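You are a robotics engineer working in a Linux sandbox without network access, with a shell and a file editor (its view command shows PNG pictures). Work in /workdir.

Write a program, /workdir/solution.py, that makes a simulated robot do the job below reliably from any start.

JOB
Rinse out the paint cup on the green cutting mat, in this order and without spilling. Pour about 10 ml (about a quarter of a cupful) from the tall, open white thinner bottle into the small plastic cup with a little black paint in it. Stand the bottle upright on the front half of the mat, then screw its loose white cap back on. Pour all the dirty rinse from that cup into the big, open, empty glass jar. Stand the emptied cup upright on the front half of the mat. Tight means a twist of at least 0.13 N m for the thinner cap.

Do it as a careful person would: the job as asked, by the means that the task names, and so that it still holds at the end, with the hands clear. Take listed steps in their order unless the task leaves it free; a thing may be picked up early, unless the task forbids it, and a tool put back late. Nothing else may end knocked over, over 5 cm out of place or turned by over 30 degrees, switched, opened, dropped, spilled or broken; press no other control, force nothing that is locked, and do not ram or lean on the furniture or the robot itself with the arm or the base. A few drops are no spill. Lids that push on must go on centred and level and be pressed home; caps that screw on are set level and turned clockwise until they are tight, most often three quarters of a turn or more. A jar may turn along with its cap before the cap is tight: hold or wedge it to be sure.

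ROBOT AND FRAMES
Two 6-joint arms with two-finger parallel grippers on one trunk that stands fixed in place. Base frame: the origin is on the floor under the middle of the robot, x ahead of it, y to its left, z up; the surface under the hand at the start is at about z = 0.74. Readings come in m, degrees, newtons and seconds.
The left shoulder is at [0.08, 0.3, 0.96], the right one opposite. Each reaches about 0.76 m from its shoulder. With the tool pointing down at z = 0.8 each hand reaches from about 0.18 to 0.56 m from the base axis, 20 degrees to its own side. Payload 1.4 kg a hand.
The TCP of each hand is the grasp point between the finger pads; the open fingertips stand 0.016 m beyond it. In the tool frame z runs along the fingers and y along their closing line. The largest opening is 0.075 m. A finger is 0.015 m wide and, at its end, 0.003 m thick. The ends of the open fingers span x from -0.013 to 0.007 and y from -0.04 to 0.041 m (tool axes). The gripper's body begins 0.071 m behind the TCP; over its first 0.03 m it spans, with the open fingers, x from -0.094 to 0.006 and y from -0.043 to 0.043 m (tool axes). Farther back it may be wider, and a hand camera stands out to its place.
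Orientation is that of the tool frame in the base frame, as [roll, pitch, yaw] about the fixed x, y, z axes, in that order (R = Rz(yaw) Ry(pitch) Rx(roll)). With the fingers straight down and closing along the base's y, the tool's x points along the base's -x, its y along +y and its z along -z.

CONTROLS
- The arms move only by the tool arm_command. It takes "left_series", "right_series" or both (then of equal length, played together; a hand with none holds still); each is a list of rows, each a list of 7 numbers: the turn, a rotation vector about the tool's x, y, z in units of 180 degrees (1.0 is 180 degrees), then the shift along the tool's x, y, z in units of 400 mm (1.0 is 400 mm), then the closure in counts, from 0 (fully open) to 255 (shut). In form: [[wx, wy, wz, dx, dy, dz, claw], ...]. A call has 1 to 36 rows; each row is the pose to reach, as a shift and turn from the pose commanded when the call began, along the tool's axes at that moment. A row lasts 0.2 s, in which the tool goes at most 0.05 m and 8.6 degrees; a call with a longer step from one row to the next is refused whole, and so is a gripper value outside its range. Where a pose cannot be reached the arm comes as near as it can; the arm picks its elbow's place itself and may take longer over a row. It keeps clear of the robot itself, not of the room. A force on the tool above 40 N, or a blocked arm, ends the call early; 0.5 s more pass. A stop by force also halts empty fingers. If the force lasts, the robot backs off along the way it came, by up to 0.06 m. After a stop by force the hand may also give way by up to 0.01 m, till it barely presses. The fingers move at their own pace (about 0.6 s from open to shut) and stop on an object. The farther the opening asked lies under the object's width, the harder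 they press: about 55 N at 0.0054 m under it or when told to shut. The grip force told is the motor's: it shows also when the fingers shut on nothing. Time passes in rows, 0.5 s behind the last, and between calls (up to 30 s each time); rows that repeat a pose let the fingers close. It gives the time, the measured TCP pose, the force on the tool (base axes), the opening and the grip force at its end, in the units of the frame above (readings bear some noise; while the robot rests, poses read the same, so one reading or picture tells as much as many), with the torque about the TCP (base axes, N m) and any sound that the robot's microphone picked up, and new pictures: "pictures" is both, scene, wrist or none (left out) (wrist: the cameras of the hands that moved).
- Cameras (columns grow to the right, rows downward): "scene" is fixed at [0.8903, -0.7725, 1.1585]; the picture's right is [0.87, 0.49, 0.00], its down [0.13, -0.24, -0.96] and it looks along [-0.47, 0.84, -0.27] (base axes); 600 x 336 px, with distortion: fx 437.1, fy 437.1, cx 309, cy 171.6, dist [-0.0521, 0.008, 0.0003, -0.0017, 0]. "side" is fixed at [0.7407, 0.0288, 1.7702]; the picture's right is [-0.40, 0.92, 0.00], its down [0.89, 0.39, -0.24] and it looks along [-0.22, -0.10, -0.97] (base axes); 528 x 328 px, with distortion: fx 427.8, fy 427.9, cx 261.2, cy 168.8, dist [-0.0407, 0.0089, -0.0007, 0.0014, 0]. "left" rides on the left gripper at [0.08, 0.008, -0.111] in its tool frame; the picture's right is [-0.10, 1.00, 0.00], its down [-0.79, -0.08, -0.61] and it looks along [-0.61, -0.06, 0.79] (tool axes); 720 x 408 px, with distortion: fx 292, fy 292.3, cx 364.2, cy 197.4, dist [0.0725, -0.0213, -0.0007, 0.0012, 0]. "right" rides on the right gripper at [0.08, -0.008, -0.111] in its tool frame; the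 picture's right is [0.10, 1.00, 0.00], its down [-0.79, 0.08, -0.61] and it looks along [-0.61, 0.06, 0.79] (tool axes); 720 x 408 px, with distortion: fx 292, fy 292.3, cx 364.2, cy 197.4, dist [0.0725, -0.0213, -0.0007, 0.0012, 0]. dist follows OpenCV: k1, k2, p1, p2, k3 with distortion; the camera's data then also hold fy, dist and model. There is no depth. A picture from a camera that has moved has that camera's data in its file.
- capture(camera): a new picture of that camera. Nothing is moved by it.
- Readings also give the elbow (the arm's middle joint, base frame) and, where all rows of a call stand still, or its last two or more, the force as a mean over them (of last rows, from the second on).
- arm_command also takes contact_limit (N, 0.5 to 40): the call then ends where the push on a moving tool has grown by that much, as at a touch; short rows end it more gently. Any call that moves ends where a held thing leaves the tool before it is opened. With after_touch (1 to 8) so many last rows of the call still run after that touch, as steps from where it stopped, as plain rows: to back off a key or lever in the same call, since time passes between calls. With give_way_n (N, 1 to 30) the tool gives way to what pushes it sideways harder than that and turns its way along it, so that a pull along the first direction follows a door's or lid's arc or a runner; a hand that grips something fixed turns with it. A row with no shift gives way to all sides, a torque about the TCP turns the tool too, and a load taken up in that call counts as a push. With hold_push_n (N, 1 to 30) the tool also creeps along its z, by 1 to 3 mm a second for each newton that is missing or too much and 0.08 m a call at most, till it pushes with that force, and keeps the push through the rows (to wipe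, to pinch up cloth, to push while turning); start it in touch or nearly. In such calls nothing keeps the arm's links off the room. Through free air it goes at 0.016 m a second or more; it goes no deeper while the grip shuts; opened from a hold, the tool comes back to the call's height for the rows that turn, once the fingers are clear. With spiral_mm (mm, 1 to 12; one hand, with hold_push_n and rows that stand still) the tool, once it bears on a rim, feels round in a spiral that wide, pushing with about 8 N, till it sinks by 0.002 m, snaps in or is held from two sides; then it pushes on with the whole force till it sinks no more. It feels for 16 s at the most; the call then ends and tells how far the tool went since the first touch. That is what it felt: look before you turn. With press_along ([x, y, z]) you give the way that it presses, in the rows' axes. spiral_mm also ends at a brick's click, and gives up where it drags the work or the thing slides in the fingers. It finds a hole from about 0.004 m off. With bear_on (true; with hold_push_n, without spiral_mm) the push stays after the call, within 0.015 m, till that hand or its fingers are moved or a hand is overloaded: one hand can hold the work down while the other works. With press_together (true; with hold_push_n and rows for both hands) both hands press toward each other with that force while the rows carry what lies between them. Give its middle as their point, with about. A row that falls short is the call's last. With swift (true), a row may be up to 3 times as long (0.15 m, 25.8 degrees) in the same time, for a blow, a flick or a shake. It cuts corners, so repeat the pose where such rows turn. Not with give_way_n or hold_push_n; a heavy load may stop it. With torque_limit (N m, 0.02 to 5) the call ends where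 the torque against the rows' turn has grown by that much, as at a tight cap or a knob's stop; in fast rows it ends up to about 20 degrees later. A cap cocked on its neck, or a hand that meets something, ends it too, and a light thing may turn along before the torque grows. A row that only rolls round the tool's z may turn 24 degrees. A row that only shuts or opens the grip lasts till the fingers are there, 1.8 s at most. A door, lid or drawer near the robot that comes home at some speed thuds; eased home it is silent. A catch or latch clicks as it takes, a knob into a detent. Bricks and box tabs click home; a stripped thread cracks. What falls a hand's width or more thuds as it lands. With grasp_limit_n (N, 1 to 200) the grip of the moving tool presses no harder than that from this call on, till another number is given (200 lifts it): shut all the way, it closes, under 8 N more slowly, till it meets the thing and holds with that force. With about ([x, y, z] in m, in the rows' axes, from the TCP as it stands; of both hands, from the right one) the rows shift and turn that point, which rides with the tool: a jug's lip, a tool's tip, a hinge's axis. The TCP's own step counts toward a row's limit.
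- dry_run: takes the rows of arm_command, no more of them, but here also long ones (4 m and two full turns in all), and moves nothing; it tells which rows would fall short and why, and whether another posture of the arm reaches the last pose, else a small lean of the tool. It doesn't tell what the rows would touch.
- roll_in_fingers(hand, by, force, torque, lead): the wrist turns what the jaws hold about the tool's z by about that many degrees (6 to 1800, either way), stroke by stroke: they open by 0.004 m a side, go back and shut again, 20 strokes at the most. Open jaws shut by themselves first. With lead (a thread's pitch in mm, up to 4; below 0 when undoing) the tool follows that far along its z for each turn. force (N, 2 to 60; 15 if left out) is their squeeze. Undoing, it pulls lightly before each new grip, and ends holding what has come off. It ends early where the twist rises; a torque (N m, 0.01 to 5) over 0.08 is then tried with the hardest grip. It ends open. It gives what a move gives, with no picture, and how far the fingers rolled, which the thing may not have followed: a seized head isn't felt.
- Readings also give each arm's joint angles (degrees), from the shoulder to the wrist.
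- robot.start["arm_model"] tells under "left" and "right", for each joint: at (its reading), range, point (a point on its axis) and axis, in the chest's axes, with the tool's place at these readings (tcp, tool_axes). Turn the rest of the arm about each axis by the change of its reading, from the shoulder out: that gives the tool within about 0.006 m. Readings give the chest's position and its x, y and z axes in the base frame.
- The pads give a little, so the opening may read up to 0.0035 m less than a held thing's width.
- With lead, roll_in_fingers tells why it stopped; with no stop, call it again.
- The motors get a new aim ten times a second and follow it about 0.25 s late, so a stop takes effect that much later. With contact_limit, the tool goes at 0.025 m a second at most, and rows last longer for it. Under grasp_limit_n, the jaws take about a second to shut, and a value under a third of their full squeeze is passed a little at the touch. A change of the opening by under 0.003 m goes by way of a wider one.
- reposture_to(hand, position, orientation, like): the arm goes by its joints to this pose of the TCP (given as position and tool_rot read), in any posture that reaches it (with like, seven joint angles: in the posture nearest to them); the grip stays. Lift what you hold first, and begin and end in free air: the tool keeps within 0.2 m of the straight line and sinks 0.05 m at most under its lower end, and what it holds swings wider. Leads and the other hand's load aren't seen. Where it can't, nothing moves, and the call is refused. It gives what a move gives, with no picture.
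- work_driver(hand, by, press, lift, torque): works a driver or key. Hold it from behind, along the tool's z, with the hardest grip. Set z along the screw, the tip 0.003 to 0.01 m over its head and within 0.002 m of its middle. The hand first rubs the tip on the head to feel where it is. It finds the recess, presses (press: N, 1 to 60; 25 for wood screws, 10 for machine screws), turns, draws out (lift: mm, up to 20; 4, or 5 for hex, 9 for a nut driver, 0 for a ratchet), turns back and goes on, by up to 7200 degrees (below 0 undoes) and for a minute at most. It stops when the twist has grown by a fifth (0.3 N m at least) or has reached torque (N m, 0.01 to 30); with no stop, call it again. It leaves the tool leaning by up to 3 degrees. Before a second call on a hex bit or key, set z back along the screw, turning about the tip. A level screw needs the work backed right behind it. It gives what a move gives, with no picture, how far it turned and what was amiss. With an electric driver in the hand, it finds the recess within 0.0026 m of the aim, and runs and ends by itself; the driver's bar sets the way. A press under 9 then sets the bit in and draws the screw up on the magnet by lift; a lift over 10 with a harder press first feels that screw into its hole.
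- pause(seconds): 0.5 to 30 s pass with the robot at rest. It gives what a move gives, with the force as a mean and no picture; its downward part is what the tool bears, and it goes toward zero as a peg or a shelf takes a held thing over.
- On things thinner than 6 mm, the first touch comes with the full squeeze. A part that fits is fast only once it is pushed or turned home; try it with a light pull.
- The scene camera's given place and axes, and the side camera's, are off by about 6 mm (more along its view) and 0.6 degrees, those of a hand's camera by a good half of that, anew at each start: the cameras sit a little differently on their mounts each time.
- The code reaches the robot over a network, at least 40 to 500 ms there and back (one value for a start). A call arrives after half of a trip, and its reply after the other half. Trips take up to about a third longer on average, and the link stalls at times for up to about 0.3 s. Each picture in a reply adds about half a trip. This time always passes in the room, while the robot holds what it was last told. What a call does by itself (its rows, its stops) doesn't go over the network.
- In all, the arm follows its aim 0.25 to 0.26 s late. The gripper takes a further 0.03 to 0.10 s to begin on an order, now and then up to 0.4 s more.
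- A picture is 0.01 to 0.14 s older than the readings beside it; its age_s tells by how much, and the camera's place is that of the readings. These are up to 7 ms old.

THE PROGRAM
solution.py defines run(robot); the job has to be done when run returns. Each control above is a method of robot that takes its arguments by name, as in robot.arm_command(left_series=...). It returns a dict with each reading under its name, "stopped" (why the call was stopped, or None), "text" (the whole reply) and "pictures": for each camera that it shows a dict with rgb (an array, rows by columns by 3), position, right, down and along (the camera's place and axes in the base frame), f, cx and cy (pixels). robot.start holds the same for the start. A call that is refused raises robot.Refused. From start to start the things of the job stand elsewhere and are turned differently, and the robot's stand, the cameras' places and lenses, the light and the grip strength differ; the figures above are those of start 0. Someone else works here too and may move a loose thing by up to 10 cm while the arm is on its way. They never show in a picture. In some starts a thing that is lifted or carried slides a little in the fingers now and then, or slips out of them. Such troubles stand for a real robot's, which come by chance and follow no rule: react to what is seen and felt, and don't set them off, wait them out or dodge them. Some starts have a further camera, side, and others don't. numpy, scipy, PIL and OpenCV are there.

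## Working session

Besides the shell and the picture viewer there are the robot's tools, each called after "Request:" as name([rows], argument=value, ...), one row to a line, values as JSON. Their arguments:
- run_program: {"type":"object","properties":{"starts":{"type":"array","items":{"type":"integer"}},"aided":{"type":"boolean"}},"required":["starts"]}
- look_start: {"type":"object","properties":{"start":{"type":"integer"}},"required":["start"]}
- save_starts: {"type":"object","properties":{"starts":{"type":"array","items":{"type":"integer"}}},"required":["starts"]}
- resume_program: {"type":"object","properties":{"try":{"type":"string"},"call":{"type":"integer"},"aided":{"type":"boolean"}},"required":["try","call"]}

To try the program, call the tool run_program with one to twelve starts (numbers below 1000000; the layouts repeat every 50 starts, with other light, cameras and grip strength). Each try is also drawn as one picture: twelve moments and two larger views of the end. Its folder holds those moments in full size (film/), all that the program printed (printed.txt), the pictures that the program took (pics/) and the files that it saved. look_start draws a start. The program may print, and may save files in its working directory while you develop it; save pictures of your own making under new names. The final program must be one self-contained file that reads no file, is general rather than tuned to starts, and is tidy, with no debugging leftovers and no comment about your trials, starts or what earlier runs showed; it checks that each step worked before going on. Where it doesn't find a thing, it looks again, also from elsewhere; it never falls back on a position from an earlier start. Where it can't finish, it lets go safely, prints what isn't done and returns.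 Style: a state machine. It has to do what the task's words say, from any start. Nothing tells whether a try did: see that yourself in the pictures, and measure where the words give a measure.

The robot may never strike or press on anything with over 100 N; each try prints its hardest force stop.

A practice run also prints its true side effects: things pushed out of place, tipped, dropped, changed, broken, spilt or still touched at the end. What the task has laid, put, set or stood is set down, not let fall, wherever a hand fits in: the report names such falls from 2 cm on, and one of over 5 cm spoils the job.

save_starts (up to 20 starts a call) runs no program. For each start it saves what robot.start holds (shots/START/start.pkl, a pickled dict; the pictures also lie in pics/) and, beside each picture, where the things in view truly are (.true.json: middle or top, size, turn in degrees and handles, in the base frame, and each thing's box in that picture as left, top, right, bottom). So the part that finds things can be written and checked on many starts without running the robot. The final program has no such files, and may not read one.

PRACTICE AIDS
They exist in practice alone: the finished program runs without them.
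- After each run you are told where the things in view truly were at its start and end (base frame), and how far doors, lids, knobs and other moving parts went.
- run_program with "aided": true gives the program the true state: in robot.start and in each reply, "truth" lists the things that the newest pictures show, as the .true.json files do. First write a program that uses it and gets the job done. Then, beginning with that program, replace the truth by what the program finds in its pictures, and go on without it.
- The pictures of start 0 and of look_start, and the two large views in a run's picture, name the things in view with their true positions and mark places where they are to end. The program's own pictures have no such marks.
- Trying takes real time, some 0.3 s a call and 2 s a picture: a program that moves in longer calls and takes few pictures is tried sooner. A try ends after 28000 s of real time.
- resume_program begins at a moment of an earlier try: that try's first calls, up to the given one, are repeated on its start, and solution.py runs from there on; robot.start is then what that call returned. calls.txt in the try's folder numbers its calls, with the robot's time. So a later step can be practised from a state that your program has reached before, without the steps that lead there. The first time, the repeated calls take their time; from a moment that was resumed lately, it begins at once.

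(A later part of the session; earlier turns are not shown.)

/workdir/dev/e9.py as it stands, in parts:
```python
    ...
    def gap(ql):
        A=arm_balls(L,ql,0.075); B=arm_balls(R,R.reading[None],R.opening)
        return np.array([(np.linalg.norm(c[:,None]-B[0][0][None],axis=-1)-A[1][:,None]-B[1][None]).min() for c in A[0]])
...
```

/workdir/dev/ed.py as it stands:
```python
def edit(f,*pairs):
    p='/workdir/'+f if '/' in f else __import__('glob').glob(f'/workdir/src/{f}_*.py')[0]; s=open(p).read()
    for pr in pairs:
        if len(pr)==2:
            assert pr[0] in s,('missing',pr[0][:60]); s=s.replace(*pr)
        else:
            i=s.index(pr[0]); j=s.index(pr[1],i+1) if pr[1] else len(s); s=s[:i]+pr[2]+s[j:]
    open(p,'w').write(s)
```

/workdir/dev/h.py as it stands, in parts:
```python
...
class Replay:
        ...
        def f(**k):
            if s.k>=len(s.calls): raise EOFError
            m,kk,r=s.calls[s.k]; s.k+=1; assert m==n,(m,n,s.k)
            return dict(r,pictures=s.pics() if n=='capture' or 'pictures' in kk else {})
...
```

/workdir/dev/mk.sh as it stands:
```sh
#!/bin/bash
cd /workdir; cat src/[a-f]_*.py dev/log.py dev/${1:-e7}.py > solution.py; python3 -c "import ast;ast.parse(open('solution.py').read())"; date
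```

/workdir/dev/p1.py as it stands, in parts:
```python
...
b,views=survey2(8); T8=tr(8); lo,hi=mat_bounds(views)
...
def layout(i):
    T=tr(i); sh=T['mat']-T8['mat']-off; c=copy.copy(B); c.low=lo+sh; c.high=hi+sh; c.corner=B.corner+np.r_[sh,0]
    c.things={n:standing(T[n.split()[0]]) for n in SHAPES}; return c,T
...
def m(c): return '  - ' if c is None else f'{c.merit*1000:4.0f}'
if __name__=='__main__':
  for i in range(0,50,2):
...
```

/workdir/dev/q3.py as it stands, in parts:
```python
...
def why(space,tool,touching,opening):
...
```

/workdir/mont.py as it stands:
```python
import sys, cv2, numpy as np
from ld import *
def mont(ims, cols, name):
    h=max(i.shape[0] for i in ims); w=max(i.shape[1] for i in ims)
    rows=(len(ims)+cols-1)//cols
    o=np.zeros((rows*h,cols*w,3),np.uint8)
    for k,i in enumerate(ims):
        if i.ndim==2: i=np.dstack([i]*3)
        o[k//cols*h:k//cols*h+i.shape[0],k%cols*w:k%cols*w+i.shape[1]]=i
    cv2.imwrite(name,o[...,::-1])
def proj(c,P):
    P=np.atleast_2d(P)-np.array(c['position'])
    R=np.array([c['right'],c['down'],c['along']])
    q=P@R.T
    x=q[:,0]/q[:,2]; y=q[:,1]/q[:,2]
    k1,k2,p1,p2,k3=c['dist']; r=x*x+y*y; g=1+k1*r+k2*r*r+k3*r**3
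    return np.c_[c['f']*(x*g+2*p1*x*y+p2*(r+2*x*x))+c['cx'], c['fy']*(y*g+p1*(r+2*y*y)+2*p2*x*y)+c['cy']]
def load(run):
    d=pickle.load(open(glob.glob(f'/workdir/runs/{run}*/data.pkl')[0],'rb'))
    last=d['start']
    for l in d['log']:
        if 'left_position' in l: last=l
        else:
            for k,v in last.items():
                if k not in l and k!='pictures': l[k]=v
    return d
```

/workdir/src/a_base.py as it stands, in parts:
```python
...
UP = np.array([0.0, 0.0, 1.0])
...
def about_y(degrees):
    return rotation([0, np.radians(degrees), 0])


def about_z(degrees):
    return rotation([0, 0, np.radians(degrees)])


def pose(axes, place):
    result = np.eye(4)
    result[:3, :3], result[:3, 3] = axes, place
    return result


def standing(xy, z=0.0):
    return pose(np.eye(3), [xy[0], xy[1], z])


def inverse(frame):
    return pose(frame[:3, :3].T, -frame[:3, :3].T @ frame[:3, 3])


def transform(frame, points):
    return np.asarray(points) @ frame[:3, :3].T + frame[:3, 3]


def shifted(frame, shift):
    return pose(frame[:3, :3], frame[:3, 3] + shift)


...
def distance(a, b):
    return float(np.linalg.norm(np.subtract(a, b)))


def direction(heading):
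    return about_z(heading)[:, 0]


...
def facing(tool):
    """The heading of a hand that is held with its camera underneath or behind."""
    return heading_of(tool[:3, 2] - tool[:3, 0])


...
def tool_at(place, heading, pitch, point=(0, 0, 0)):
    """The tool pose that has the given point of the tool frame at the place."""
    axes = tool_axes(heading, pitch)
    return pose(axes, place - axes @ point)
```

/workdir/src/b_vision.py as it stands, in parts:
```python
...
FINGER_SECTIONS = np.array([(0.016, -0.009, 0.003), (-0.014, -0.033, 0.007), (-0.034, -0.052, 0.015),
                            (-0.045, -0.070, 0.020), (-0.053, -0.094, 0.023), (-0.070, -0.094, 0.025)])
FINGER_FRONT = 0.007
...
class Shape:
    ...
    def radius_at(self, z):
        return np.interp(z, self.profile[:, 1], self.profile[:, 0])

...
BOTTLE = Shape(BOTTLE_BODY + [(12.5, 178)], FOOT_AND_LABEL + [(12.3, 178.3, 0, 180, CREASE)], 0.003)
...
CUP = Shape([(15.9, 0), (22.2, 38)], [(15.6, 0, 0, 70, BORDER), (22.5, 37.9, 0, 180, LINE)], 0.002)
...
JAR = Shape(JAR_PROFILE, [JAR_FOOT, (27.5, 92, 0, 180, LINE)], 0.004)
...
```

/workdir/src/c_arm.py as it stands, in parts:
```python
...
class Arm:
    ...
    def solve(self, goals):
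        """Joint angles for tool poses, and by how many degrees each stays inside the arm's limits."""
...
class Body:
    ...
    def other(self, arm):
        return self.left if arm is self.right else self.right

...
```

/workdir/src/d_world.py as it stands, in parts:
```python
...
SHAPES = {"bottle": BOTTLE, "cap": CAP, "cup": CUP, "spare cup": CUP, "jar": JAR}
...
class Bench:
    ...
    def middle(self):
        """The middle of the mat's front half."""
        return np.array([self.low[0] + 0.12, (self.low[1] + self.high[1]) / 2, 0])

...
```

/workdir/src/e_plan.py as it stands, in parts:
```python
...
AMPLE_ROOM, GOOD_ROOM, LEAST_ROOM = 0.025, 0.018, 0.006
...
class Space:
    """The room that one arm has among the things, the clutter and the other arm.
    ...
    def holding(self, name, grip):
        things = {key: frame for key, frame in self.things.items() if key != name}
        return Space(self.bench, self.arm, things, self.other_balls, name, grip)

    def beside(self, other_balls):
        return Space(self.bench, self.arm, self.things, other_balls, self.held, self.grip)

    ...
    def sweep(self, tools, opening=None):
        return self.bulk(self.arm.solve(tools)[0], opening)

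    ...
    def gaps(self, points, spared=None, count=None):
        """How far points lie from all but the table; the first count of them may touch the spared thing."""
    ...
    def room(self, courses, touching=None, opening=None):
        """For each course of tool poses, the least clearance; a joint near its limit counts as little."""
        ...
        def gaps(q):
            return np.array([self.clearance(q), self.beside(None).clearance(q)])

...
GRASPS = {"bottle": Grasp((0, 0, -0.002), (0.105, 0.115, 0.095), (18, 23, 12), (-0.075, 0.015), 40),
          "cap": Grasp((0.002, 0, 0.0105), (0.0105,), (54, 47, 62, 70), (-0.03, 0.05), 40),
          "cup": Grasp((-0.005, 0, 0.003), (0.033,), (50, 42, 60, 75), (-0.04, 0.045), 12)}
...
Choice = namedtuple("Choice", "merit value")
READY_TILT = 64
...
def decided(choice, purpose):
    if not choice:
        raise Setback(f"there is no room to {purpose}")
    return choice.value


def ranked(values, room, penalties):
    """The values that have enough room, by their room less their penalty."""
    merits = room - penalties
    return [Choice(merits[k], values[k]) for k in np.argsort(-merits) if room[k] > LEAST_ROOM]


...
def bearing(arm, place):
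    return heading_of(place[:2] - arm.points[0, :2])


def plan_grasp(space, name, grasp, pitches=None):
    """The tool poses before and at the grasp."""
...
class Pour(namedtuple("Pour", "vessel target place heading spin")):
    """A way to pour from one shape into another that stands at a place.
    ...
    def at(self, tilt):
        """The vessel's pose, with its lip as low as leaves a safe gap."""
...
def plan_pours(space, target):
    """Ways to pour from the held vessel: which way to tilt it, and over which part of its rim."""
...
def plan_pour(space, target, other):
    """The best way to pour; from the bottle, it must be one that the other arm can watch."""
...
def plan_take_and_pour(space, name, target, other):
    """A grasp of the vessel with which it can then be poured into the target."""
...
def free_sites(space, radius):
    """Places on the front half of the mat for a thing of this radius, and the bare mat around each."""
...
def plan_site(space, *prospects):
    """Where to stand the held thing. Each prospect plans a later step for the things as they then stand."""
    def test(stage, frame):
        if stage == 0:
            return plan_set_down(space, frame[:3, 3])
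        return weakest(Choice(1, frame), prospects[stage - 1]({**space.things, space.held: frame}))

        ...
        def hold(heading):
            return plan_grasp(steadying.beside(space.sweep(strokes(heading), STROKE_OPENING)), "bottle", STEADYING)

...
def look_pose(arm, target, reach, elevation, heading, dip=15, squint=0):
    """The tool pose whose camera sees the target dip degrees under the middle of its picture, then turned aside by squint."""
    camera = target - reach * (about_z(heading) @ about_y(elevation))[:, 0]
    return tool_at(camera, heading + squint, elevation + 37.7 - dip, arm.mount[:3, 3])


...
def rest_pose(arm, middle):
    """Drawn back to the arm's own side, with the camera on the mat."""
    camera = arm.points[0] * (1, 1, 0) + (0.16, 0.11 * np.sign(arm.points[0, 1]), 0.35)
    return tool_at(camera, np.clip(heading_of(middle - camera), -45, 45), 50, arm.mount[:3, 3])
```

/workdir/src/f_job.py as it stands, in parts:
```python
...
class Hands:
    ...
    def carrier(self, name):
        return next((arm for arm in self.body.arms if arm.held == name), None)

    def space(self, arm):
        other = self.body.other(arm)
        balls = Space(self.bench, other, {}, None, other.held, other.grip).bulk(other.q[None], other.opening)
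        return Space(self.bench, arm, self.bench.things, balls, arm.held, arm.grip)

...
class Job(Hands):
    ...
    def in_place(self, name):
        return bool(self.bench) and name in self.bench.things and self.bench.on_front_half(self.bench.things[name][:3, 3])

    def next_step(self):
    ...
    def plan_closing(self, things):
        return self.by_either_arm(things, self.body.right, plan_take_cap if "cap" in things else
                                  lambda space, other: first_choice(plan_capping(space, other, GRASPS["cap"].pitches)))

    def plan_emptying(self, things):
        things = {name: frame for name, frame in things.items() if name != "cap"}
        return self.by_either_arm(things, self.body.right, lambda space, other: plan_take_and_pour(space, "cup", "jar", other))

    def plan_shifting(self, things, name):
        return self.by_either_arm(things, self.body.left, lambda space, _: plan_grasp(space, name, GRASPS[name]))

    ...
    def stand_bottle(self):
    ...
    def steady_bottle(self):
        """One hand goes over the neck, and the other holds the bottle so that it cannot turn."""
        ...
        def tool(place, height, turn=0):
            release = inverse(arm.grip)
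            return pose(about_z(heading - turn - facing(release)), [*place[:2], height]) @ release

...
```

```bash
cd /workdir/dev && cat > q4.py <<'EOF'
from q3 import *
for i in (30,38):
    c,T=layout(i); L,R=(Space(c,a,c.things) for a in b.arms)
    g=plan_take_and_pour(L,'bottle','cup',b.right); H=L.holding('bottle',inverse(g.value.tool)@c.things['bottle'])
    ps=plan_pours(H,'cup'); print([(p.value.heading,round(p.value.spin+facing(inverse(H.grip))),m(p)) for p in ps[:40]])
    p=plan_pour(H,'cup',b.right).value
    tools = np.array([p.at(tilt) for tilt in np.linspace(READY_TILT, 92, 5)]) @ inverse(H.grip)
    sp=Space(c,b.right,H.things).beside(H.sweep(tools)); target=p.place+0.012*UP
    for d in (0.22,0.25,0.29,0.33,0.38):
      for el in (48,54):
        O=list(itertools.product(range(-90,91,15),(15,24,4),(0,-35,35)))
        tl=np.array([look_pose(b.right,target,d,el,p.heading+180+a,dp,sq) for a,dp,sq in O])
        sight = np.linspace(target, (tl @ b.right.mount)[:, :3, 3], 30, axis=1)[:, 3:]
        r=sp.room(tl[:,None]); s=sp.gaps(sight,'cup').min(1)-0.008; k=(np.minimum(r,s)-np.abs(np.array(O)-(0,15,0))@(1e-4,1e-4,5e-5)).argmax()
        print(i,d,el,O[k],round(r[k]*1000),round(s[k]*1000),why(sp,tl[k],None,None))
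EOF
python3 q4.py
```

```text
[(280, 45, '  22'), (270, 45, '  21'), (250, 45, '  21'), (260, 45, '  21'), (290, 45, '  20'), (40, -45, '  19'), (240, 45, '  19'), (50, -45, '  19'), (300, 45, '  19'), (30, -45, '  15'), (50, -60, '  14'), (40, -60, '  13'), (290, 60, '  12'), (30, -60, '  11'), (300, 60, '  11'), (280, 60, '  11'), (270, 60, '  11'), (20, -60, '  11'), (260, 60, '  11'), (20, -45, '  11'), (230, 45, '  10'), (60, -60, '   9'), (60, -45, '   8'), (10, -60, '   7'), (230, 60, '   7'), (250, 60, '   7'), (10, -45, '   6'), (10, -75, '   6'), (20, -75, '   5'), (30, -75, '   4')]
30 0.22 48 (-15, 24, -35) 2 23 other-221/finger 2, limit[34. 60. 43. 49. 96. 12.] 43
30 0.22 54 (0, 15, 0) -2 20 other-1341/arm0 -42, limit[ 40.  80.  22.  81.  83. -29.] -2
30 0.25 48 (0, 24, -35) 20 23 other-221/finger 20, limit[31. 62. 35. 55. 88. -3.] 26
30 0.25 54 (0, 15, 0) -2 20 other-13/motor -25, limit[ 39.  76.  22.  84.  83. -30.] -2
30 0.29 48 (0, 24, -35) 25 23 other-13/finger 38, limit[29. 53. 44. 54. 87. -5.] 44
30 0.29 54 (0, 15, 0) -2 20 other-13/palm -26, limit[ 38.  72.  22.  88.  83. -32.] -2
30 0.33 48 (0, 24, -35) 25 24 limit[27. 47. 49. 56. 86. -7.] 54, other-13/finger 61
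30 0.33 54 (-15, 24, -35) 19 15 limit[31. 54. 32. 72. 94. 11.] 19, other-13/finger 33
30 0.38 48 (0, 15, 0) 25 26 limit[ 31.  41.  54.  71.  78. -37.] 35, other-13/finger 48
30 0.38 54 (-15, 24, 0) 17 15 other-13/finger 17, limit[ 37.  43.  43.  73.  83. -17.] 30
[(260, 45, '  22'), (280, 45, '  22'), (290, 45, '  22'), (270, 45, '  21'), (300, 45, '  20'), (50, -45, '  20'), (250, 45, '  19'), (240, 45, '  17'), (40, -45, '  17'), (310, 45, '  17'), (50, -60, '  13'), (30, -60, '  12'), (30, -45, '  12'), (40, -60, '  12'), (300, 60, '  12'), (280, 60, '  12'), (290, 60, '  12'), (310, 60, '  11'), (270, 60, '  11'), (60, -60, '  11'), (60, -45, '  10'), (20, -60, '   9'), (260, 60, '   8'), (20, -45, '   7'), (20, -75, '   6'), (240, 60, '   6'), (10, -75, '   6'), (30, -75, '   5'), (40, -75, '   5'), (10, -60, '   4'), (10, -45, '   2')]
38 0.22 48 (0, 15, 0) -2 23 other-597/arm0 -26, limit[ 43.  83.  22.  76.  81. -26.] -2
38 0.22 54 (0, 15, 0) -2 20 other-37/arm0 -42, limit[ 44.  85.  22.  81.  84. -25.] -2
38 0.25 48 (-30, 24, -35) 5 11 other-13/finger 5, limit[ 40.  64.  30.  62. 106.  32.] 15
38 0.25 54 (0, 15, 0) -2 20 other-597/arm0 -19, limit[ 43.  82.  22.  84.  84. -26.] -2
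38 0.29 48 (-15, 24, -35) 25 23 other-13/finger 28, limit[37. 58. 36. 59. 98. 15.] 29
38 0.29 54 (0, 15, 0) -2 20 other-13/arm0 -18, limit[ 42.  77.  22.  88.  84. -27.] -2
38 0.33 48 (0, 24, 35) 22 24 other-13/finger 22, limit[ 41.  43.  55.  69.  65. -60.] 39
38 0.33 54 (0, 15, 0) -2 20 other-13/arm0 -5, limit[ 41.  76.  22.  88.  84. -28.] -2
38 0.38 48 (0, 24, 0) 25 26 limit[ 36.  45.  44.  67.  75. -31.] 41, other-13/finger 58
38 0.38 54 (-15, 24, 35) 11 15 limit[ 48.  49.  31.  83.  75. -40.] 11, other-13/finger 28
```

```bash
cd /workdir/dev && cat > x.py <<'EOF'
from ed import edit
edit('e',
('(0, -35, 35)','(0, -25, 25)'),
('(0.012, 2e-4, 1e-4, 1e-4, 5e-5)','(0.018, 2e-4, 1e-4, 8e-5, 3e-5)'),
('(54, 47, 62, 70)','(54, 47, 62, 70, 42)'),
('''    # Best first:''','''# Heights of the cap''','''    # Best first: a site is only tested further while no other promises more. Its weakest merits count first.
    queue = [([-min(spare - 0.003, GOOD_ROOM)] + [-GOOD_ROOM] * (len(prospects) + 1), 0,
              distance(site, space.arm.tool[:3, 3]), rank, standing(site))
             for rank, (site, spare) in enumerate(zip(*free_sites(space, SHAPES[space.held].radius)))]
    heapq.heapify(queue)
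    while queue:
        lacks, passed, way, rank, frame = heapq.heappop(queue)
        if -passed > len(prospects):
            return Choice(-lacks[0], frame)
        if choice := test(-passed, frame):
            lacks = sorted(lacks + [-choice.merit], reverse=True)[:-1]
            heapq.heappush(queue, (lacks, passed - 1, way, rank, choice.value))
    return None


'''),
('''def best_with(''','''def roundabout(*steps):
    """The merit of a way that takes extra steps."""
    return Choice(0.4 * min(step.merit for step in steps), None) if all(steps) else None


def best_with('''),
('''        things = {key: frame for key, frame in self.things.items() if key != name}
        return Space(self.bench, self.arm, things, self.other_balls, name, grip)''','''        return Space(self.bench, self.arm, without(self.things, name), self.other_balls, name, grip)'''),
('''class Space:''','''def without(things, name):
    return {key: frame for key, frame in things.items() if key != name}


class Space:'''),
)
edit('f',
('''        things = {name: frame for name, frame in things.items() if name != "cap"}
        return self.by_either_arm(things, self.body.right, lambda space, other: plan_take_and_pour(space, "cup", "jar", other))''',
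'''        return self.by_either_arm(without(things, "cap"), self.body.right,
                                  lambda space, other: plan_take_and_pour(space, "cup", "jar", other))'''),
('''    def stand_bottle(self):''','''    def steady_bottle(self):''','''    def stand_bottle(self):
        unhindered = self.plan_emptying(self.bench.things)

        def can_be_closed(things):
            return self.plan_closing(things) or roundabout(self.plan_shifting(things, "cap"),
                                                           self.plan_closing(without(things, "cap")))

        def leaves_cup_free(things):
            if plan := unhindered and self.plan_emptying(things):
                return Choice(AMPLE_ROOM - unhindered.merit + plan.merit, None)
            return roundabout(self.plan_shifting(things, "cup"))

        needs = {self.plan_filling: not self.poured,
                 self.plan_closing if self.cap_on else can_be_closed: self.poured and not self.cap_tight,
                 leaves_cup_free: self.poured and not self.emptied}
        self.put_down(self.carrier("bottle"), *(prospect for prospect, needed in needs.items() if needed))
        return self.next_step()

    def take_cap(self):
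        things = self.bench.things
        plan = self.plan_closing(things)
        if not plan and self.plan_closing(without(things, "cap")):
            plan = self.plan_shifting(things, "cap")
        if not plan:
            return self.take_bottle
        self.take(plan.value, "cap")
        return self.next_step()

'''),
('''        if not (plan and self.in_place("bottle")):
            if arm:
                self.put_down(arm)
            return self.take_bottle
''','''        if not (plan and self.in_place("bottle")):
            return self.stand_cap if arm else self.take_bottle
'''),
('''    def find_neck(self):''','''    def stand_cap(self):
        self.put_down(self.carrier("cap"), self.plan_closing)
        return self.next_step()

    def find_neck(self):'''),
)
EOF
python3 x.py; cat > p2.py <<'EOF'
from p1 import *
import sys
class Dry(Job):
    """the state machine with perfect skills"""
    def __init__(s,c):
        s.body=b; s.bench=c; s.out=[]; s.paint=3; s.poured=s.dose_checked=s.cap_on=s.cap_tight=s.emptied=False; s.setbacks=0
        for a in b.arms: a.held=None; s.park(a)
    def park(s,a,h=0): a.reading=a.solve(rest_pose(a,s.bench.middle))[0][0]
    def say(s,n,p,arm=None): s.out.append(f'{n} {arm.side[0] if arm else ""}{m(p).strip()}')
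    def by_either_arm(s,*a): s.last=r=super().by_either_arm(*a); return r
    def take(s,r,name):
        s.say('take '+name,s.last,r.arm); a=r.arm; a.reading=a.solve(shifted(r.tool,0.05*UP))[0][0]; a.held=name; a.grip=inverse(r.tool)@s.bench.things.pop(name)
    def put_down(s,a,*pros):
        p=plan_site(s.space(a),*pros); ok=bool(p); p=p or plan_site(s.space(a)); f=decided(p,'stand')
        s.say(f'site{"" if ok else "!"}{((f[:2,3]-s.bench.middle[:2])*1000).round().astype(int)}',p); s.bench.things[a.held]=standing(f[:3,3]); a.held=None; s.park(a)
    def pour_thinner(s):
        a=s.carrier('bottle'); p=plan_pour(s.space(a),'cup',b.other(a)); s.poured=bool(p); s.say('pour',p); return s.stand_bottle
    def check_paint_cup(s): return 13
    def travel(s,*a): pass
    def grasp(s,*a): pass
    def find_neck(s): s.out.append(f'pitch {s.capping.pitch:.0f} hold z{s.capping.hold.tool[2,3]*1000:.0f}')
    def set_cap_on(s): s.capping.arm.held=None; s.park(s.capping.arm); s.cap_on=s.cap_tight=True; return s.next_step()
    def empty_cup(s):
        a=s.carrier('cup'); p=plan_pour(s.space(a),'jar',b.other(a)); s.emptied=bool(p); s.say('empty',p); return s.stand_cup
    def inspect(s): return None
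def chain(i,move=None,seed=0):
    c,T=layout(i); j=Dry(c); t=time.time()
    if move:
        rng=np.random.default_rng(i*7+len(move)+1000*seed)
        for _ in range(200):
            p=c.things[move][:3,3]+rng.uniform(0.04,0.1)*direction(rng.uniform(0,360))
            sp=Space(c,b.left,{k:v for k,v in c.things.items() if k!=move})
            if min(sp.gaps(np.array([p,p+0.03*UP])))>SHAPES[move].radius+0.015 and np.all(p[:2]>c.low+SHAPES[move].radius) and np.all(p[:2]<c.high-SHAPES[move].radius): break
        j.out.append(f'{move} {((p-c.things[move][:3,3])[:2]*1000).round()}'); c.things[move]=standing(p)
    st=j.next_step()
    try:
        for _ in range(20):
            st=st()
            if st is None: break
    except Setback as e: j.out.append(str(e))
    print(i,'FAIL' if st else 'ok  ',' | '.join(j.out),round(time.time()-t),flush=True)
if __name__=='__main__':
    for mv in sys.argv[1].split(','):
        for i in eval(sys.argv[2]): chain(i,None if mv=='none' else mv)
EOF
export OMP_NUM_THREADS=1 OPENBLAS_NUM_THREADS=1; timeout 280 python3 p2.py none "[16,1,10]" & timeout 280 python3 p2.py none "[38,5,20]"; wait; ./mk.sh
```

```text
38 ok   take bottle l16 | pour 16 | site[-65  45] 12 | take cap r14 | pitch 62 hold z66 | take cup r4 | empty 4 | site[ -5 180] 18 174
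16 FAIL take bottle l18 | pour 18 | site[-80  45] 9 | take cap r18 | pitch 62 hold z46 | take cup l23 | empty - | site![-20 150] 18 | take cup l23 | empty - | site![-20 150] 18 | take cup l23 | empty - | site![-20 150] 18 | take cup l23 | empty - | site![-20 150] 18 | take cup l23 260
5 ok   take bottle l18 | pour 18 | site[-80 105] 14 | take cap r21 | pitch 54 hold z56 | take cup r13 | empty 17 | site[ -5 210] 18 90
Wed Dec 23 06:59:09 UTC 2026
```

```bash
cd /workdir/dev && sed -n '/^class Shape/,/^def edge_pixels/p' ../src/b_vision.py | grep -n "= Shape" -A3 | cut -c1-200; grep -n "= Shape" -A2 ../src/b_vision.py | cut -c1-200; cat > q5.py <<'EOF'
from q3 import *
c,T=layout(16); th=without(c.things,'cap'); print(c.low,c.high)
for bs in (None,(455,-56),(455,-11)):
  th=without(th,'bottle')
  if bs: th['bottle']=standing(np.array(bs)/1000)
  for arm in b.arms:
    sp=Space(c,arm,th)
    for pitch in (42,50,60,75):
        g=plan_grasp(sp,'cup',GRASPS['cup'],[pitch])
        grip=inverse(tool_at(0.033*UP,0,pitch,GRASPS['cup'].point)); H=sp.holding('cup',grip); ps=plan_pours(H,'jar')
        print(bs,arm.side,pitch,'grasp',m(g),[(p.value.heading,round(p.value.spin),m(p).strip()) for p in ps[:5]])
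EOF
python3 q5.py
```

```text
53:BOTTLE = Shape(BOTTLE_BODY + [(12.5, 178)], FOOT_AND_LABEL + [(12.3, 178.3, 0, 180, CREASE)], 0.003)
54:CAPPED_BOTTLE = Shape(BOTTLE_BODY + [(14, 164.8), (15.2, 165.6), (15.2, 182)],
55-                      FOOT_AND_LABEL + [(15, 182, 0, 180, CREASE)], 0.003)
56:NECK = Shape([(12.6, 163), (12.4, 177)],
57-             [(14.2, 159.5, 0, 70, CREASE), (12.3, 177.7, 95, 180, BORDER), (10.6, 178, 0, 120, CREASE)], 0.0015)
58:CAP = Shape([(15.2, 0), (15.2, 16)], [(15.1, 0, 0, 80, BORDER), (15, 16, 0, 80, CREASE), (15, 16.2, 95, 180, BORDER)],
59-            0.0015)
60:CUP = Shape([(15.9, 0), (22.2, 38)], [(15.6, 0, 0, 70, BORDER), (22.5, 37.9, 0, 180, LINE)], 0.002)
61-JAR_PROFILE, JAR_FOOT = [(34.2, 4), (34.2, 70), (32.3, 76), (29.5, 83), (28.3, 92)], (33.8, 2.7, 0, 70, BORDER)
62:JAR = Shape(JAR_PROFILE, [JAR_FOOT, (27.5, 92, 0, 180, LINE)], 0.004)
63:JAR_FROM_THE_SIDE = Shape(JAR_PROFILE, [JAR_FOOT], 0.004)
64-
65-
66-def edge_pixels(view, points, tangents):
249:BOTTLE = Shape(BOTTLE_BODY + [(12.5, 178)], FOOT_AND_LABEL + [(12.3, 178.3, 0, 180, CREASE)], 0.003)
250:CAPPED_BOTTLE = Shape(BOTTLE_BODY + [(14, 164.8), (15.2, 165.6), (15.2, 182)],
251-                      FOOT_AND_LABEL + [(15, 182, 0, 180, CREASE)], 0.003)
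252:NECK = Shape([(12.6, 163), (12.4, 177)],
253-             [(14.2, 159.5, 0, 70, CREASE), (12.3, 177.7, 95, 180, BORDER), (10.6, 178, 0, 120, CREASE)], 0.0015)
254:CAP = Shape([(15.2, 0), (15.2, 16)], [(15.1, 0, 0, 80, BORDER), (15, 16, 0, 80, CREASE), (15, 16.2, 95, 180, BORDER)],
255-            0.0015)
256:CUP = Shape([(15.9, 0), (22.2, 38)], [(15.6, 0, 0, 70, BORDER), (22.5, 37.9, 0, 180, LINE)], 0.002)
257-JAR_PROFILE, JAR_FOOT = [(34.2, 4), (34.2, 70), (32.3, 76), (29.5, 83), (28.3, 92)], (33.8, 2.7, 0, 70, BORDER)
258:JAR = Shape(JAR_PROFILE, [JAR_FOOT, (27.5, 92, 0, 180, LINE)], 0.004)
259:JAR_FROM_THE_SIDE = Shape(JAR_PROFILE, [JAR_FOOT], 0.004)
260-
261-
[ 0.41455942 -0.3861666 ] [0.83855942 0.2138334 ]
None left 42 grasp   22 []
None left 50 grasp   23 []
None left 60 grasp   21 []
None left 75 grasp   19 []
None right 42 grasp   12 [(90, -48, '18'), (80, -48, '17')]
None right 50 grasp   12 [(90, -48, '11')]
None right 60 grasp    9 []
None right 75 grasp   -  []
(455, -56) left 42 grasp   22 []
(455, -56) left 50 grasp   23 []
(455, -56) left 60 grasp   21 []
(455, -56) left 75 grasp   19 []
(455, -56) right 42 grasp    8 []
(455, -56) right 50 grasp    9 []
(455, -56) right 60 grasp    7 []
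(455, -56) right 75 grasp   -  []
(455, -11) left 42 grasp   17 []
(455, -11) left 50 grasp   14 []
(455, -11) left 60 grasp   11 []
(455, -11) left 75 grasp   10 []
(455, -11) right 42 grasp    0 []
(455, -11) right 50 grasp    1 []
(455, -11) right 60 grasp   -  []
(455, -11) right 75 grasp   -  []
```

Request:
look_start(start=16)

```text
time: 0.0
left_position: [0.3953, 0.301, 0.8851]
left_tool_rot: [-179.8, -0.4, 179.9]
left_force: [-0.9, 0.9, 0.8]
left_ft_torque: [0.0, 0.0, 0.02]
left_gripper_width: 0.0751
left_gripper_force: 0.0
left_joint angles: [-0.3, 26.7, 0.0, 93.3, 60.3, 89.8, -0.4]
left_elbow: [0.1989, 0.301, 1.1959]
right_position: [0.3979, -0.3004, 0.8843]
right_tool_rot: [-179.6, 0.2, -179.6]
right_force: [0.0, 0.5, -0.7]
right_ft_torque: [0.03, -0.02, 0.02]
right_gripper_width: 0.0751
right_gripper_force: 0.1
right_joint angles: [0.2, 26.8, 0.0, 93.2, 59.8, 90.4, -0.3]
right_elbow: [0.199, -0.3001, 1.1958]
chest position: [-0.0001, 0.0, 0.96]
chest axes: [[1.0, 0.0, 0.0], [0.0, 1.0, 0.0], [0.0, 0.0, 1.0]]
pictures: runs/021_start16/pics/000_scene.png, runs/021_start16/pics/000_right.png, runs/021_start16/pics/000_left.png, runs/021_start16/pics/000_side.png
```

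View /workdir/runs/021_start16/pics/000_side.png

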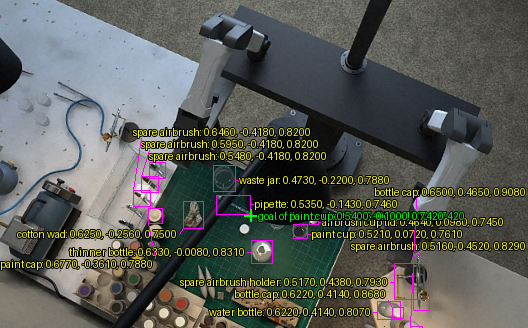

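View /workdir/runs/021_start16/pics/000_scene.png

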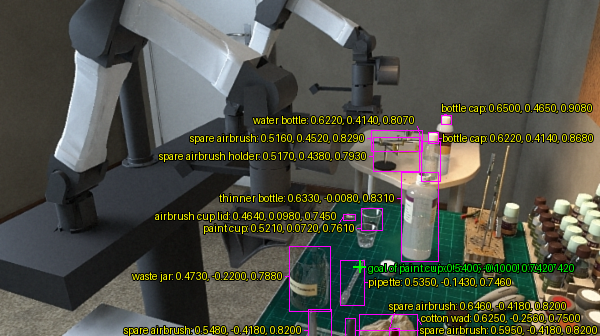

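```bash
cd /workdir/dev && grep -n "FINGER_SECTIONS =\|FINGER_FRONT =" -B1 -A1 ../src/b_vision.py | cut -c1-220; cat > q6.py <<'EOF'
from h import *
def stream_gap(grip,side,tilts=(55,70,85,100)):
    f=finger_balls(0.041); p=Pour(CUP,JAR,np.zeros(3),0,side); out=[]
    for t in tilts:
        fr=p.at(t); lip=transform(fr,CUP.height*UP+CUP.radius*direction(-side))
        pts=transform(fr@inverse(grip),f[:,:3])-lip; pts[:,2]=np.maximum(pts[:,2],0)
        out.append((np.linalg.norm(pts,axis=1)-f[:,3]).min())
    return min(out)
def dense(op):
    P=[]
    for z in np.arange(0.016,-0.06,-0.001):
        back, thick = (np.interp(-z, -FINGER_SECTIONS[:, 0], FINGER_SECTIONS[:, k]) for k in (1, 2))
        P+=[(x,s*(op/2+t),z,0) for x in np.linspace(back,FINGER_FRONT,12) for s in (-1,1) for t in (0,thick/2,thick)]
    return np.array(P)
finger_balls=dense
for pt,h in (((-0.005,0,0.003),0.033),((-0.005,0,0.003),0.026),((-0.005,0,0.003),0.022),((-0.003,0,0.008),0.022),((-0.003,0,0.008),0.018)):
    for pitch in (42,50,60):
        tool=tool_at(h*UP,0,pitch,pt); g=inverse(tool); F=transform(tool,dense(0.04)[:,:3]); F=F[F[:,2]<0.038]
        w=np.sqrt(np.maximum(CUP.radius_at(F[:,2])**2-F[:,0]**2,0)); k=w.argmax()
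        print(pt,h,pitch,'tip z %.0f cam z %.0f'%(F[:,2].min()*1000,(transform(tool,[0.086,0,-0.118])[2]-0.021)*1000),'contact',(F[k,[0,2]]*1000).round(),(transform(g,F[k])[[0,2]]*1000).round(),[(s,round(stream_gap(g,s)*1000)) for s in (48,56,64,72,80,90)])
EOF
python3 q6.py; grep -h "grasped cup\|grip cup" ../runs/018_start1{10,27}/log.txt | cut -c1-100
```

```text
4-# Sections through a finger, in the tool frame: z, x of the back edge, thickness.
5:FINGER_SECTIONS = np.array([(0.016, -0.009, 0.003), (-0.014, -0.033, 0.007), (-0.034, -0.052, 0.015),
6-                            (-0.045, -0.070, 0.020), (-0.053, -0.094, 0.023), (-0.070, -0.094, 0.025)])
7:FINGER_FRONT = 0.007
8-PALM_Z = -0.060
(-0.005, 0, 0.003) 0.033 42 tip z 15 cam z 25 contact [ 0. 38.] [-9. -0.] [(48, 6), (56, 3), (64, 0), (72, 0), (80, 0), (90, 0)]
(-0.005, 0, 0.003) 0.033 50 tip z 15 cam z 46 contact [ 1. 38.] [-9. -0.] [(48, 5), (56, 2), (64, 0), (72, 0), (80, 1), (90, 1)]
(-0.005, 0, 0.003) 0.033 60 tip z 16 cam z 71 contact [-1. 37.] [-6. -1.] [(48, 5), (56, 1), (64, 0), (72, 0), (80, 0), (90, 1)]
(-0.005, 0, 0.003) 0.026 42 tip z 8 cam z 18 contact [-0. 38.] [-14.  -5.] [(48, 7), (56, 4), (64, 1), (72, 0), (80, 0), (90, 0)]
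(-0.005, 0, 0.003) 0.026 50 tip z 8 cam z 39 contact [ 2. 38.] [-14.  -5.] [(48, 6), (56, 2), (64, 0), (72, 1), (80, 0), (90, 0)]
(-0.005, 0, 0.003) 0.026 60 tip z 9 cam z 64 contact [-2. 38.] [-9. -8.] [(48, 4), (56, 1), (64, 0), (72, 0), (80, 0), (90, 1)]
(-0.005, 0, 0.003) 0.022 42 tip z 4 cam z 14 contact [ 2. 37.] [-17.  -6.] [(48, 7), (56, 4), (64, 1), (72, 0), (80, 0), (90, 0)]
(-0.005, 0, 0.003) 0.022 50 tip z 4 cam z 35 contact [ 1. 37.] [-15.  -8.] [(48, 6), (56, 2), (64, 0), (72, 0), (80, 0), (90, 1)]
(-0.005, 0, 0.003) 0.022 60 tip z 5 cam z 60 contact [ 0. 37.] [-13. -10.] [(48, 3), (56, 0), (64, 0), (72, 0), (80, 1), (90, 0)]
(-0.003, 0, 0.008) 0.022 42 tip z 9 cam z 19 contact [ 1. 38.] [-15.  -2.] [(48, 9), (56, 6), (64, 3), (72, 0), (80, 1), (90, 0)]
(-0.003, 0, 0.008) 0.022 50 tip z 9 cam z 40 contact [ 0. 38.] [-13.  -4.] [(48, 7), (56, 4), (64, 1), (72, 0), (80, 1), (90, 0)]
(-0.003, 0, 0.008) 0.022 60 tip z 10 cam z 66 contact [ 0. 37.] [-11.  -5.] [(48, 5), (56, 1), (64, 0), (72, 0), (80, 1), (90, 0)]
(-0.003, 0, 0.008) 0.018 42 tip z 5 cam z 15 contact [-0. 37.] [-17.  -5.] [(48, 9), (56, 6), (64, 3), (72, 1), (80, 0), (90, 0)]
(-0.003, 0, 0.008) 0.018 50 tip z 5 cam z 36 contact [-1. 37.] [-15.  -7.] [(48, 7), (56, 4), (64, 1), (72, 0), (80, 0), (90, 0)]
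(-0.003, 0, 0.008) 0.018 60 tip z 6 cam z 62 contact [-0. 38.] [-13.  -9.] [(48, 4), (56, 1), (64, 0), (72, 0), (80, 1), (90, 0)]
129 c169 grasped cup 41.60
130 c171 grip cup 0.81 41.30 [-0.6 0.5 1.8 -0.0 -0.2 -0.0] [0.81 0.82 0.82]
132 c175 grip cup 0.62 41.30 [-0.9 -0.1 1.3 -0.0 -0.6 0.0] [0.62 0.62 0.63]
134 c178 grip cup 0.77 41.30 [-0.86 0.17 0.11 -0.06 -0.19 0.03] [0.77 0.77 0.77]
135 c180 grip cup 0.81 41.30 [0.8 -0.3 -1.4 0.1 0.4 -0.1] [0.81 0.81 0.81]
136 c183 grip cup 0.69 41.30 [-0.17 0.11 0.20 -0.14 -0.14 0.08] [0.69 0.69 0.69]
139 c187 grip cup 0.83 41.30 [0.36 0.06 -0.41 -0.01 0.22 0.00] [0.83 0.83 0.83]
127 c164 grasped cup 41.20
128 c166 grip cup 0.57 41.20 [-0.4 -0.0 1.1 0.1 0.1 -0.1] [0.57 0.57 0.62]
130 c169 grip cup 0.55 41.20 [-2.1 -0.7 2.3 0.1 -0.2 -0.1] [0.55 0.56 0.56]
132 c172 grip cup 0.54 41.20 [-0.59 0.38 0.45 -0.32 0.07 0.36] [0.54 0.54 0.54]
133 c174 grip cup 0.71 41.20 [1.8 -0.3 -1.9 0.3 -0.2 -0.4] [0.71 0.71 0.71]
134 c177 grip cup 0.78 41.20 [0.09 0.09 0.17 -0.05 0.07 0.06] [0.78 0.78 0.78]
137 c181 grip cup 0.66 41.20 [-0.12 0.03 0.14 -0.04 0.20 0.05] [0.66 0.67 0.66]
```

```bash
cd /workdir/dev && cat > q7.py <<'EOF'
from q3 import *
c,T=layout(16); th=without(c.things,'cap'); th['bottle']=standing((0.455,-0.056))
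H=np.arange(0,360,10)
print(' '*26+''.join(str(h//10%10) for h in H))
for arm in b.arms[::-1]:
  for pitch,sides in ((42,(-56,-48,48,56)),(60,(-48,48,132,-132)),(75,(132,180,-132))):
    grip=inverse(tool_at(0.022*UP,0,pitch,(-0.003,0,0.008))); sp=Space(c,arm,th).holding('cup',grip)
    for s in sides:
        rows=[]
        for t in (0,45,75,100):
            r=sp.room([[Pour(CUP,JAR,th['jar'][:3,3],h,s).at(t)@inverse(grip)] for h in H],'jar')
            rows.append(''.join('#' if x>0.018 else '+' if x>0.006 else '.' for x in r))
        print(f'{arm.side:5s} p{pitch} s{s:4d} t0,45,75,100',' '.join(rows))
EOF
python3 q7.py
```

```text
                          012345678901234567890123456789012345
right p42 s -56 t0,45,75,100 ###########........................+ ..+##########+...................... ........+#######.................... ..........+##++.....................
right p42 s -48 t0,45,75,100 ##########........................+# .+###########+++.................... .....+++#######+.................... ...........##+......................
right p42 s  48 t0,45,75,100 ##........................+######### #+.....................+############ .......................+########++.. .........................+#.........
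right p42 s  56 t0,45,75,100 #+........................########## #......................+############ .......................#######++.... .........................+#.........
right p60 s -48 t0,45,75,100 ##########+.......................## ....+############................... ...........+####+................... ............+.......................
right p60 s  48 t0,45,75,100 ##+.......................########## ......................+###########+. .......................###+......... ....................................
right p60 s 132 t0,45,75,100 .............+#+++#################. ..................###########++..... .................................... ....................................
right p60 s-132 t0,45,75,100 ....++###################+.......... ..........##########+++#............ .................................... ....................................
right p75 s 132 t0,45,75,100 .............######################+ ................+#############...... .......................++........... ....................................
right p75 s 180 t0,45,75,100 ........#######################..... ............+###############+....... .............+...................... ....................................
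right p75 s-132 t0,45,75,100 ...+######################+......... .........#############++#........... ............+##+......+#............ ....................................
left  p42 s -56 t0,45,75,100 ###+...............................+ .................................... .....++###.......................... ....................................
left  p42 s -48 t0,45,75,100 ###...............................+# .................................... .....+###+.......................... ....................................
left  p42 s  48 t0,45,75,100 ..........................+####..... .................................... .................+###............... ...................+##..............
left  p42 s  56 t0,45,75,100 ..........................####...... .................................... ................+##+++.............. ...................+##..............
left  p60 s -48 t0,45,75,100 .................................... .................................... .................................... ....................................
left  p60 s  48 t0,45,75,100 .................................... .................................... .................+##................ ....................+...............
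left  p60 s 132 t0,45,75,100 .................................... ...........##.....##................ ..................+#+............... ....................................
left  p60 s-132 t0,45,75,100 .................................... .......+########.................... ...........+#####................... ....................................
left  p75 s 132 t0,45,75,100 .................................... ...........#....+................... ............+....##+................ .............+...+..................
left  p75 s 180 t0,45,75,100 .................................... ............+####................... ............+++++##................. ....................................
left  p75 s-132 t0,45,75,100 .................................... ..........######.................... ............#######................. ................++..................
```

```bash
cd /workdir/dev && cat > x.py <<'EOF'
from ed import edit
edit('e',
('''POUR_TILTS = np.array([0, 20, 40, 55, 70, 80, 90, 100, 108])
''','''FULL_TILTS = {BOTTLE: 92, CUP: 102}
'''),
('''class Pour(''','''        frame = pose(axes, lip''','''class Pour(namedtuple("Pour", "vessel target place heading spin veer")):
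    """A way to pour from one shape into another that stands at a place.

    The vessel tilts toward the heading and is spun about its own axis by spin. While it is
    upright, the heading differs by veer, which eases the wrist.
    """

    def at(self, tilt):
        """The vessel's pose, with its lip as low as leaves a safe gap."""
        vessel, target = self.vessel, self.target
        heading = self.heading + np.interp(tilt, (0, READY_TILT - 4), (self.veer, 0))
        axes = about_z(heading) @ about_y(tilt)
        lip = self.place + (target.height + 0.014) * UP - 0.25 * target.profile[-1, 0] * direction(heading)
'''),
('''    for heading in range(0, 360, 10):''','''def plan_pour(space''','''    for aside, veer in itertools.product(range(-180, 180, 10), (0, -45, 45)):
        pour = Pour(shape, SHAPES[target], place, bearing(space.arm, place) + aside, 0, veer)
        frames = np.array([pour.at(tilt) for tilt in np.linspace(0, FULL_TILTS[shape], 8)])
        for side in sides:
            if not veer or abs(wrapped(aside + side + veer)) < abs(wrapped(aside + side)):
                pours.append(pour._replace(spin=side - ahead))
                courses.append(frames @ pose(about_z(side - ahead), 0) @ release)
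                penalties.append(0.003 * abs(direction(aside)[0]) + 2e-5 * abs(veer)
                                 + (2e-6 * side ** 2 if shape is CUP else 5e-5 * abs(abs(side) - 75)))
    return ranked(pours, space.room(courses, target), np.array(penalties))


'''),
('np.linspace(READY_TILT, 92, 5)','np.linspace(READY_TILT, FULL_TILTS[BOTTLE], 5)'),
('pours[:30]','pours[:60]'),
)
edit('a',('''def heading_of(''','''def wrapped(angle):
    return (angle + 180) % 360 - 180


def heading_of('''))
edit('f',('(108, 0.3, 12)','(FULL_TILTS[CUP], 0.3, 18)'))
EOF
python3 x.py; export OMP_NUM_THREADS=1 OPENBLAS_NUM_THREADS=1; (timeout 500 python3 -m cProfile -o /tmp/prof p2.py none "[16,38]" &  timeout 500 python3 p1.py; wait); python3 -c "
import pstats; pstats.Stats('/tmp/prof').sort_stats('cumtime').print_stats(28)" | tail -32 | cut -c1-150
```

```text
16 ok   take bottle l19 | pour 19 | site[-80  60] 18 | take cap r20 | pitch 54 hold z56 | take cup r7 | empty 18 | site[ -5 180] 18 62
38 ok   take bottle l18 | pour 18 | site[-80  45] 18 | take cap r19 | pitch 54 hold z56 | take cup r20 | empty 22 | site[ -5 180] 18 109
[0.31 0.31 0.32] [[-17. -18. 105.  72.  56. -55.]] [16.16480743]
[ 0.32 -0.32  0.32] [[-18. -18. 105.  69.  57. -50.]] [19.22564168]
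0 [ 0.59 -0.1 ] bottle   16 18 0.114 -129.21617587597956 60 watch   16 (0.32, 48, 51) 36.6
[0.31 0.31 0.32] [[-17. -18. 105.  72.  56. -55.]] [16.16480743]
[ 0.31 -0.31  0.32] [[-17. -18. 105.  71.  56. -55.]] [16.63582829]
2 [ 0.54 -0.1 ] bottle   19 18 0.104 -136.32098647959342 45 watch   19 (0.29, 48, 44) 10.5
4 [ 0.54 -0.1 ] bottle   18 18 0.104 -132.12915310815956 60 watch   18 (0.29, 48, 48) 2.5
6 [ 0.54 -0.1 ] bottle   19 18 0.104 -136.32098647959342 45 watch   19 (0.29, 48, 44) 10.4
8 [ 0.49 -0.1 ] bottle   18 18 0.114 -123.10363458836966 60 watch   18 (0.29, 48, 57) 1.6
10 [ 0.49 -0.1 ] bottle   19 18 0.104 -139.02382792099127 45 watch   19 (0.29, 48, 41) 11.4
12 [ 0.54 -0.15] bottle   19 18 0.104 -141.07522677959057 45 watch   19 (0.29, 48, 39) 11.3
14 [ 0.49 -0.1 ] bottle   18 18 0.114 -122.8403929118846 60 watch   18 (0.29, 48, 57) 2.1
16 [ 0.54 -0.1 ] bottle   19 18 0.104 -136.32098647959342 45 watch   19 (0.29, 48, 44) 11.3
18 [ 0.54 -0.1 ] bottle   18 18 0.104 -136.32098647959342 45 watch   18 (0.29, 48, 44) 11.1
20 [ 0.49 -0.15] bottle   19 18 0.104 -96.91868855122107 60 watch   19 (0.29, 48, 83) 1.8
22 [ 0.54 -0.1 ] bottle   18 18 0.104 -149.89934524824497 75 watch   18 (0.29, 48, 30) 5.1
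24 [ 0.49 -0.05] bottle   16 12 0.115 -103.85230383331489 60 watch   16 (0.33, 48, 76) 53.3
26 [ 0.54 -0.05] bottle   17 18 0.104 -128.88176187589696 45 watch   17 (0.32, 48, 51) 25.4
28 [ 0.49 -0.1 ] bottle   19 18 0.104 -136.29647061337317 60 watch   19 (0.29, 48, 44) 10.5
30 [ 0.54 -0.1 ] bottle   19 18 0.104 -135.80644704587834 45 watch   19 (0.29, 48, 44) 5.6
32 [ 0.54 -0.1 ] bottle   19 18 0.104 -136.32098647959342 45 watch   19 (0.29, 48, 44) 10.2
34 [ 0.54 -0.1 ] bottle   17 12 0.115 -148.77870442925624 75 watch   17 (0.25, 42, 31) 32.4
36 [ 0.59 -0.15] bottle   17 18 0.114 -142.9595765601118 75 watch   17 (0.29, 48, 37) 30.3
38 [ 0.54 -0.05] bottle   18 18 0.104 -129.71680482526145 45 watch   18 (0.29, 48, 50) 18.5
40 [ 0.54 -0.05] bottle   16 18 0.104 -145.7240764994053 75 watch   16 (0.25, 42, 34) 34.6
42 [ 0.54 -0.1 ] bottle   19 18 0.104 -136.32098647959342 45 watch   19 (0.29, 48, 44) 9.7
44 [ 0.49 -0.1 ] bottle   17 23 0.104 -160.0349279575358 75 watch   17 (0.29, 48, 35) 37.7
46 [ 0.49 -0.15] bottle   19 18 0.104 -118.4388777668038 60 watch   19 (0.29, 48, 62) 1.6
48 [ 0.54 -0.15] bottle   18 18 0.114 -136.5699680035924 60 watch   18 (0.29, 48, 43) 2.3

   ncalls  tottime  percall  cumtime  percall filename:lineno(function)
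    404/1    0.004    0.000  182.234  182.234 {built-in method builtins.exec}
        1    0.000    0.000  182.234  182.234 p2.py:1(<module>)
        2    0.000    0.000  171.194   85.597 p2.py:26(chain)
 3132/204    0.012    0.000  159.265    0.781 /workdir/src/e_plan.py:168(first_choice)
      106    0.001    0.000  157.913    1.490 p2.py:10(by_either_arm)
      106    0.001    0.000  157.912    1.490 /workdir/src/f_job.py:239(by_either_arm)
      290    0.001    0.000  157.911    0.545 /workdir/src/f_job.py:241(<genexpr>)
      696    0.007    0.000  125.744    0.181 /workdir/src/e_plan.py:188(best_with)
     2383    0.282    0.000  122.838    0.052 /workdir/src/e_plan.py:92(room)
        2    0.000    0.000  112.717   56.358 /workdir/src/f_job.py:418(stand_bottle)
        4    0.000    0.000  111.240   27.810 p2.py:13(put_down)
        4    0.002    0.001  111.226   27.806 /workdir/src/e_plan.py:317(plan_site)
      102    0.002    0.000  111.050    1.089 /workdir/src/e_plan.py:319(test)
       73    0.000    0.000  107.303    1.470 /workdir/src/f_job.py:246(plan_closing)
       47    0.000    0.000  107.014    2.277 /workdir/src/f_job.py:421(can_be_closed)
      282    0.019    0.000  106.385    0.377 /workdir/src/e_plan.py:349(plan_capping)
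     7523   20.953    0.003   87.295    0.012 /workdir/src/c_arm.py:70(solve)
     1256    0.345    0.000   86.469    0.069 /workdir/src/e_plan.py:359(hold)
     1434    2.482    0.002   86.139    0.060 /workdir/src/e_plan.py:218(plan_grasp)
       93    0.000    0.000   81.389    0.875 /workdir/src/e_plan.py:367(plan_take_cap)
      198    0.004    0.000   81.389    0.411 /workdir/src/e_plan.py:370(<genexpr>)
       41    0.010    0.000   58.665    1.431 /workdir/src/e_plan.py:272(plan_pour)
      117    0.000    0.000   50.827    0.434 /workdir/src/e_plan.py:278(<lambda>)
      117    0.005    0.000   50.827    0.434 /workdir/src/e_plan.py:394(plan_watch)
      117    0.450    0.004   50.253    0.430 /workdir/src/e_plan.py:380(plan_look)
       14    0.000    0.000   49.441    3.531 /workdir/src/e_plan.py:281(plan_take_and_pour)
       37    0.001    0.000   48.446    1.309 /workdir/src/e_plan.py:283(with_pour)
   132757   29.264    0.000   47.449    0.000 /workdir/src/c_arm.py:48(chain)
```

```bash
cd /workdir/dev && ./mk.sh && export OMP_NUM_THREADS=1 OPENBLAS_NUM_THREADS=1; nohup nice python3 p2.py none "range(50)" > /tmp/p2a.txt 2>&1 &
cd /workdir/dev; export OMP_NUM_THREADS=1 OPENBLAS_NUM_THREADS=1; nohup nice python3 p2.py jar,cap,cup,bottle "range(0,50,3)" > /tmp/p2b.txt 2>&1 &
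sleep 1
```

```text
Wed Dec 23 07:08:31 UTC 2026
```

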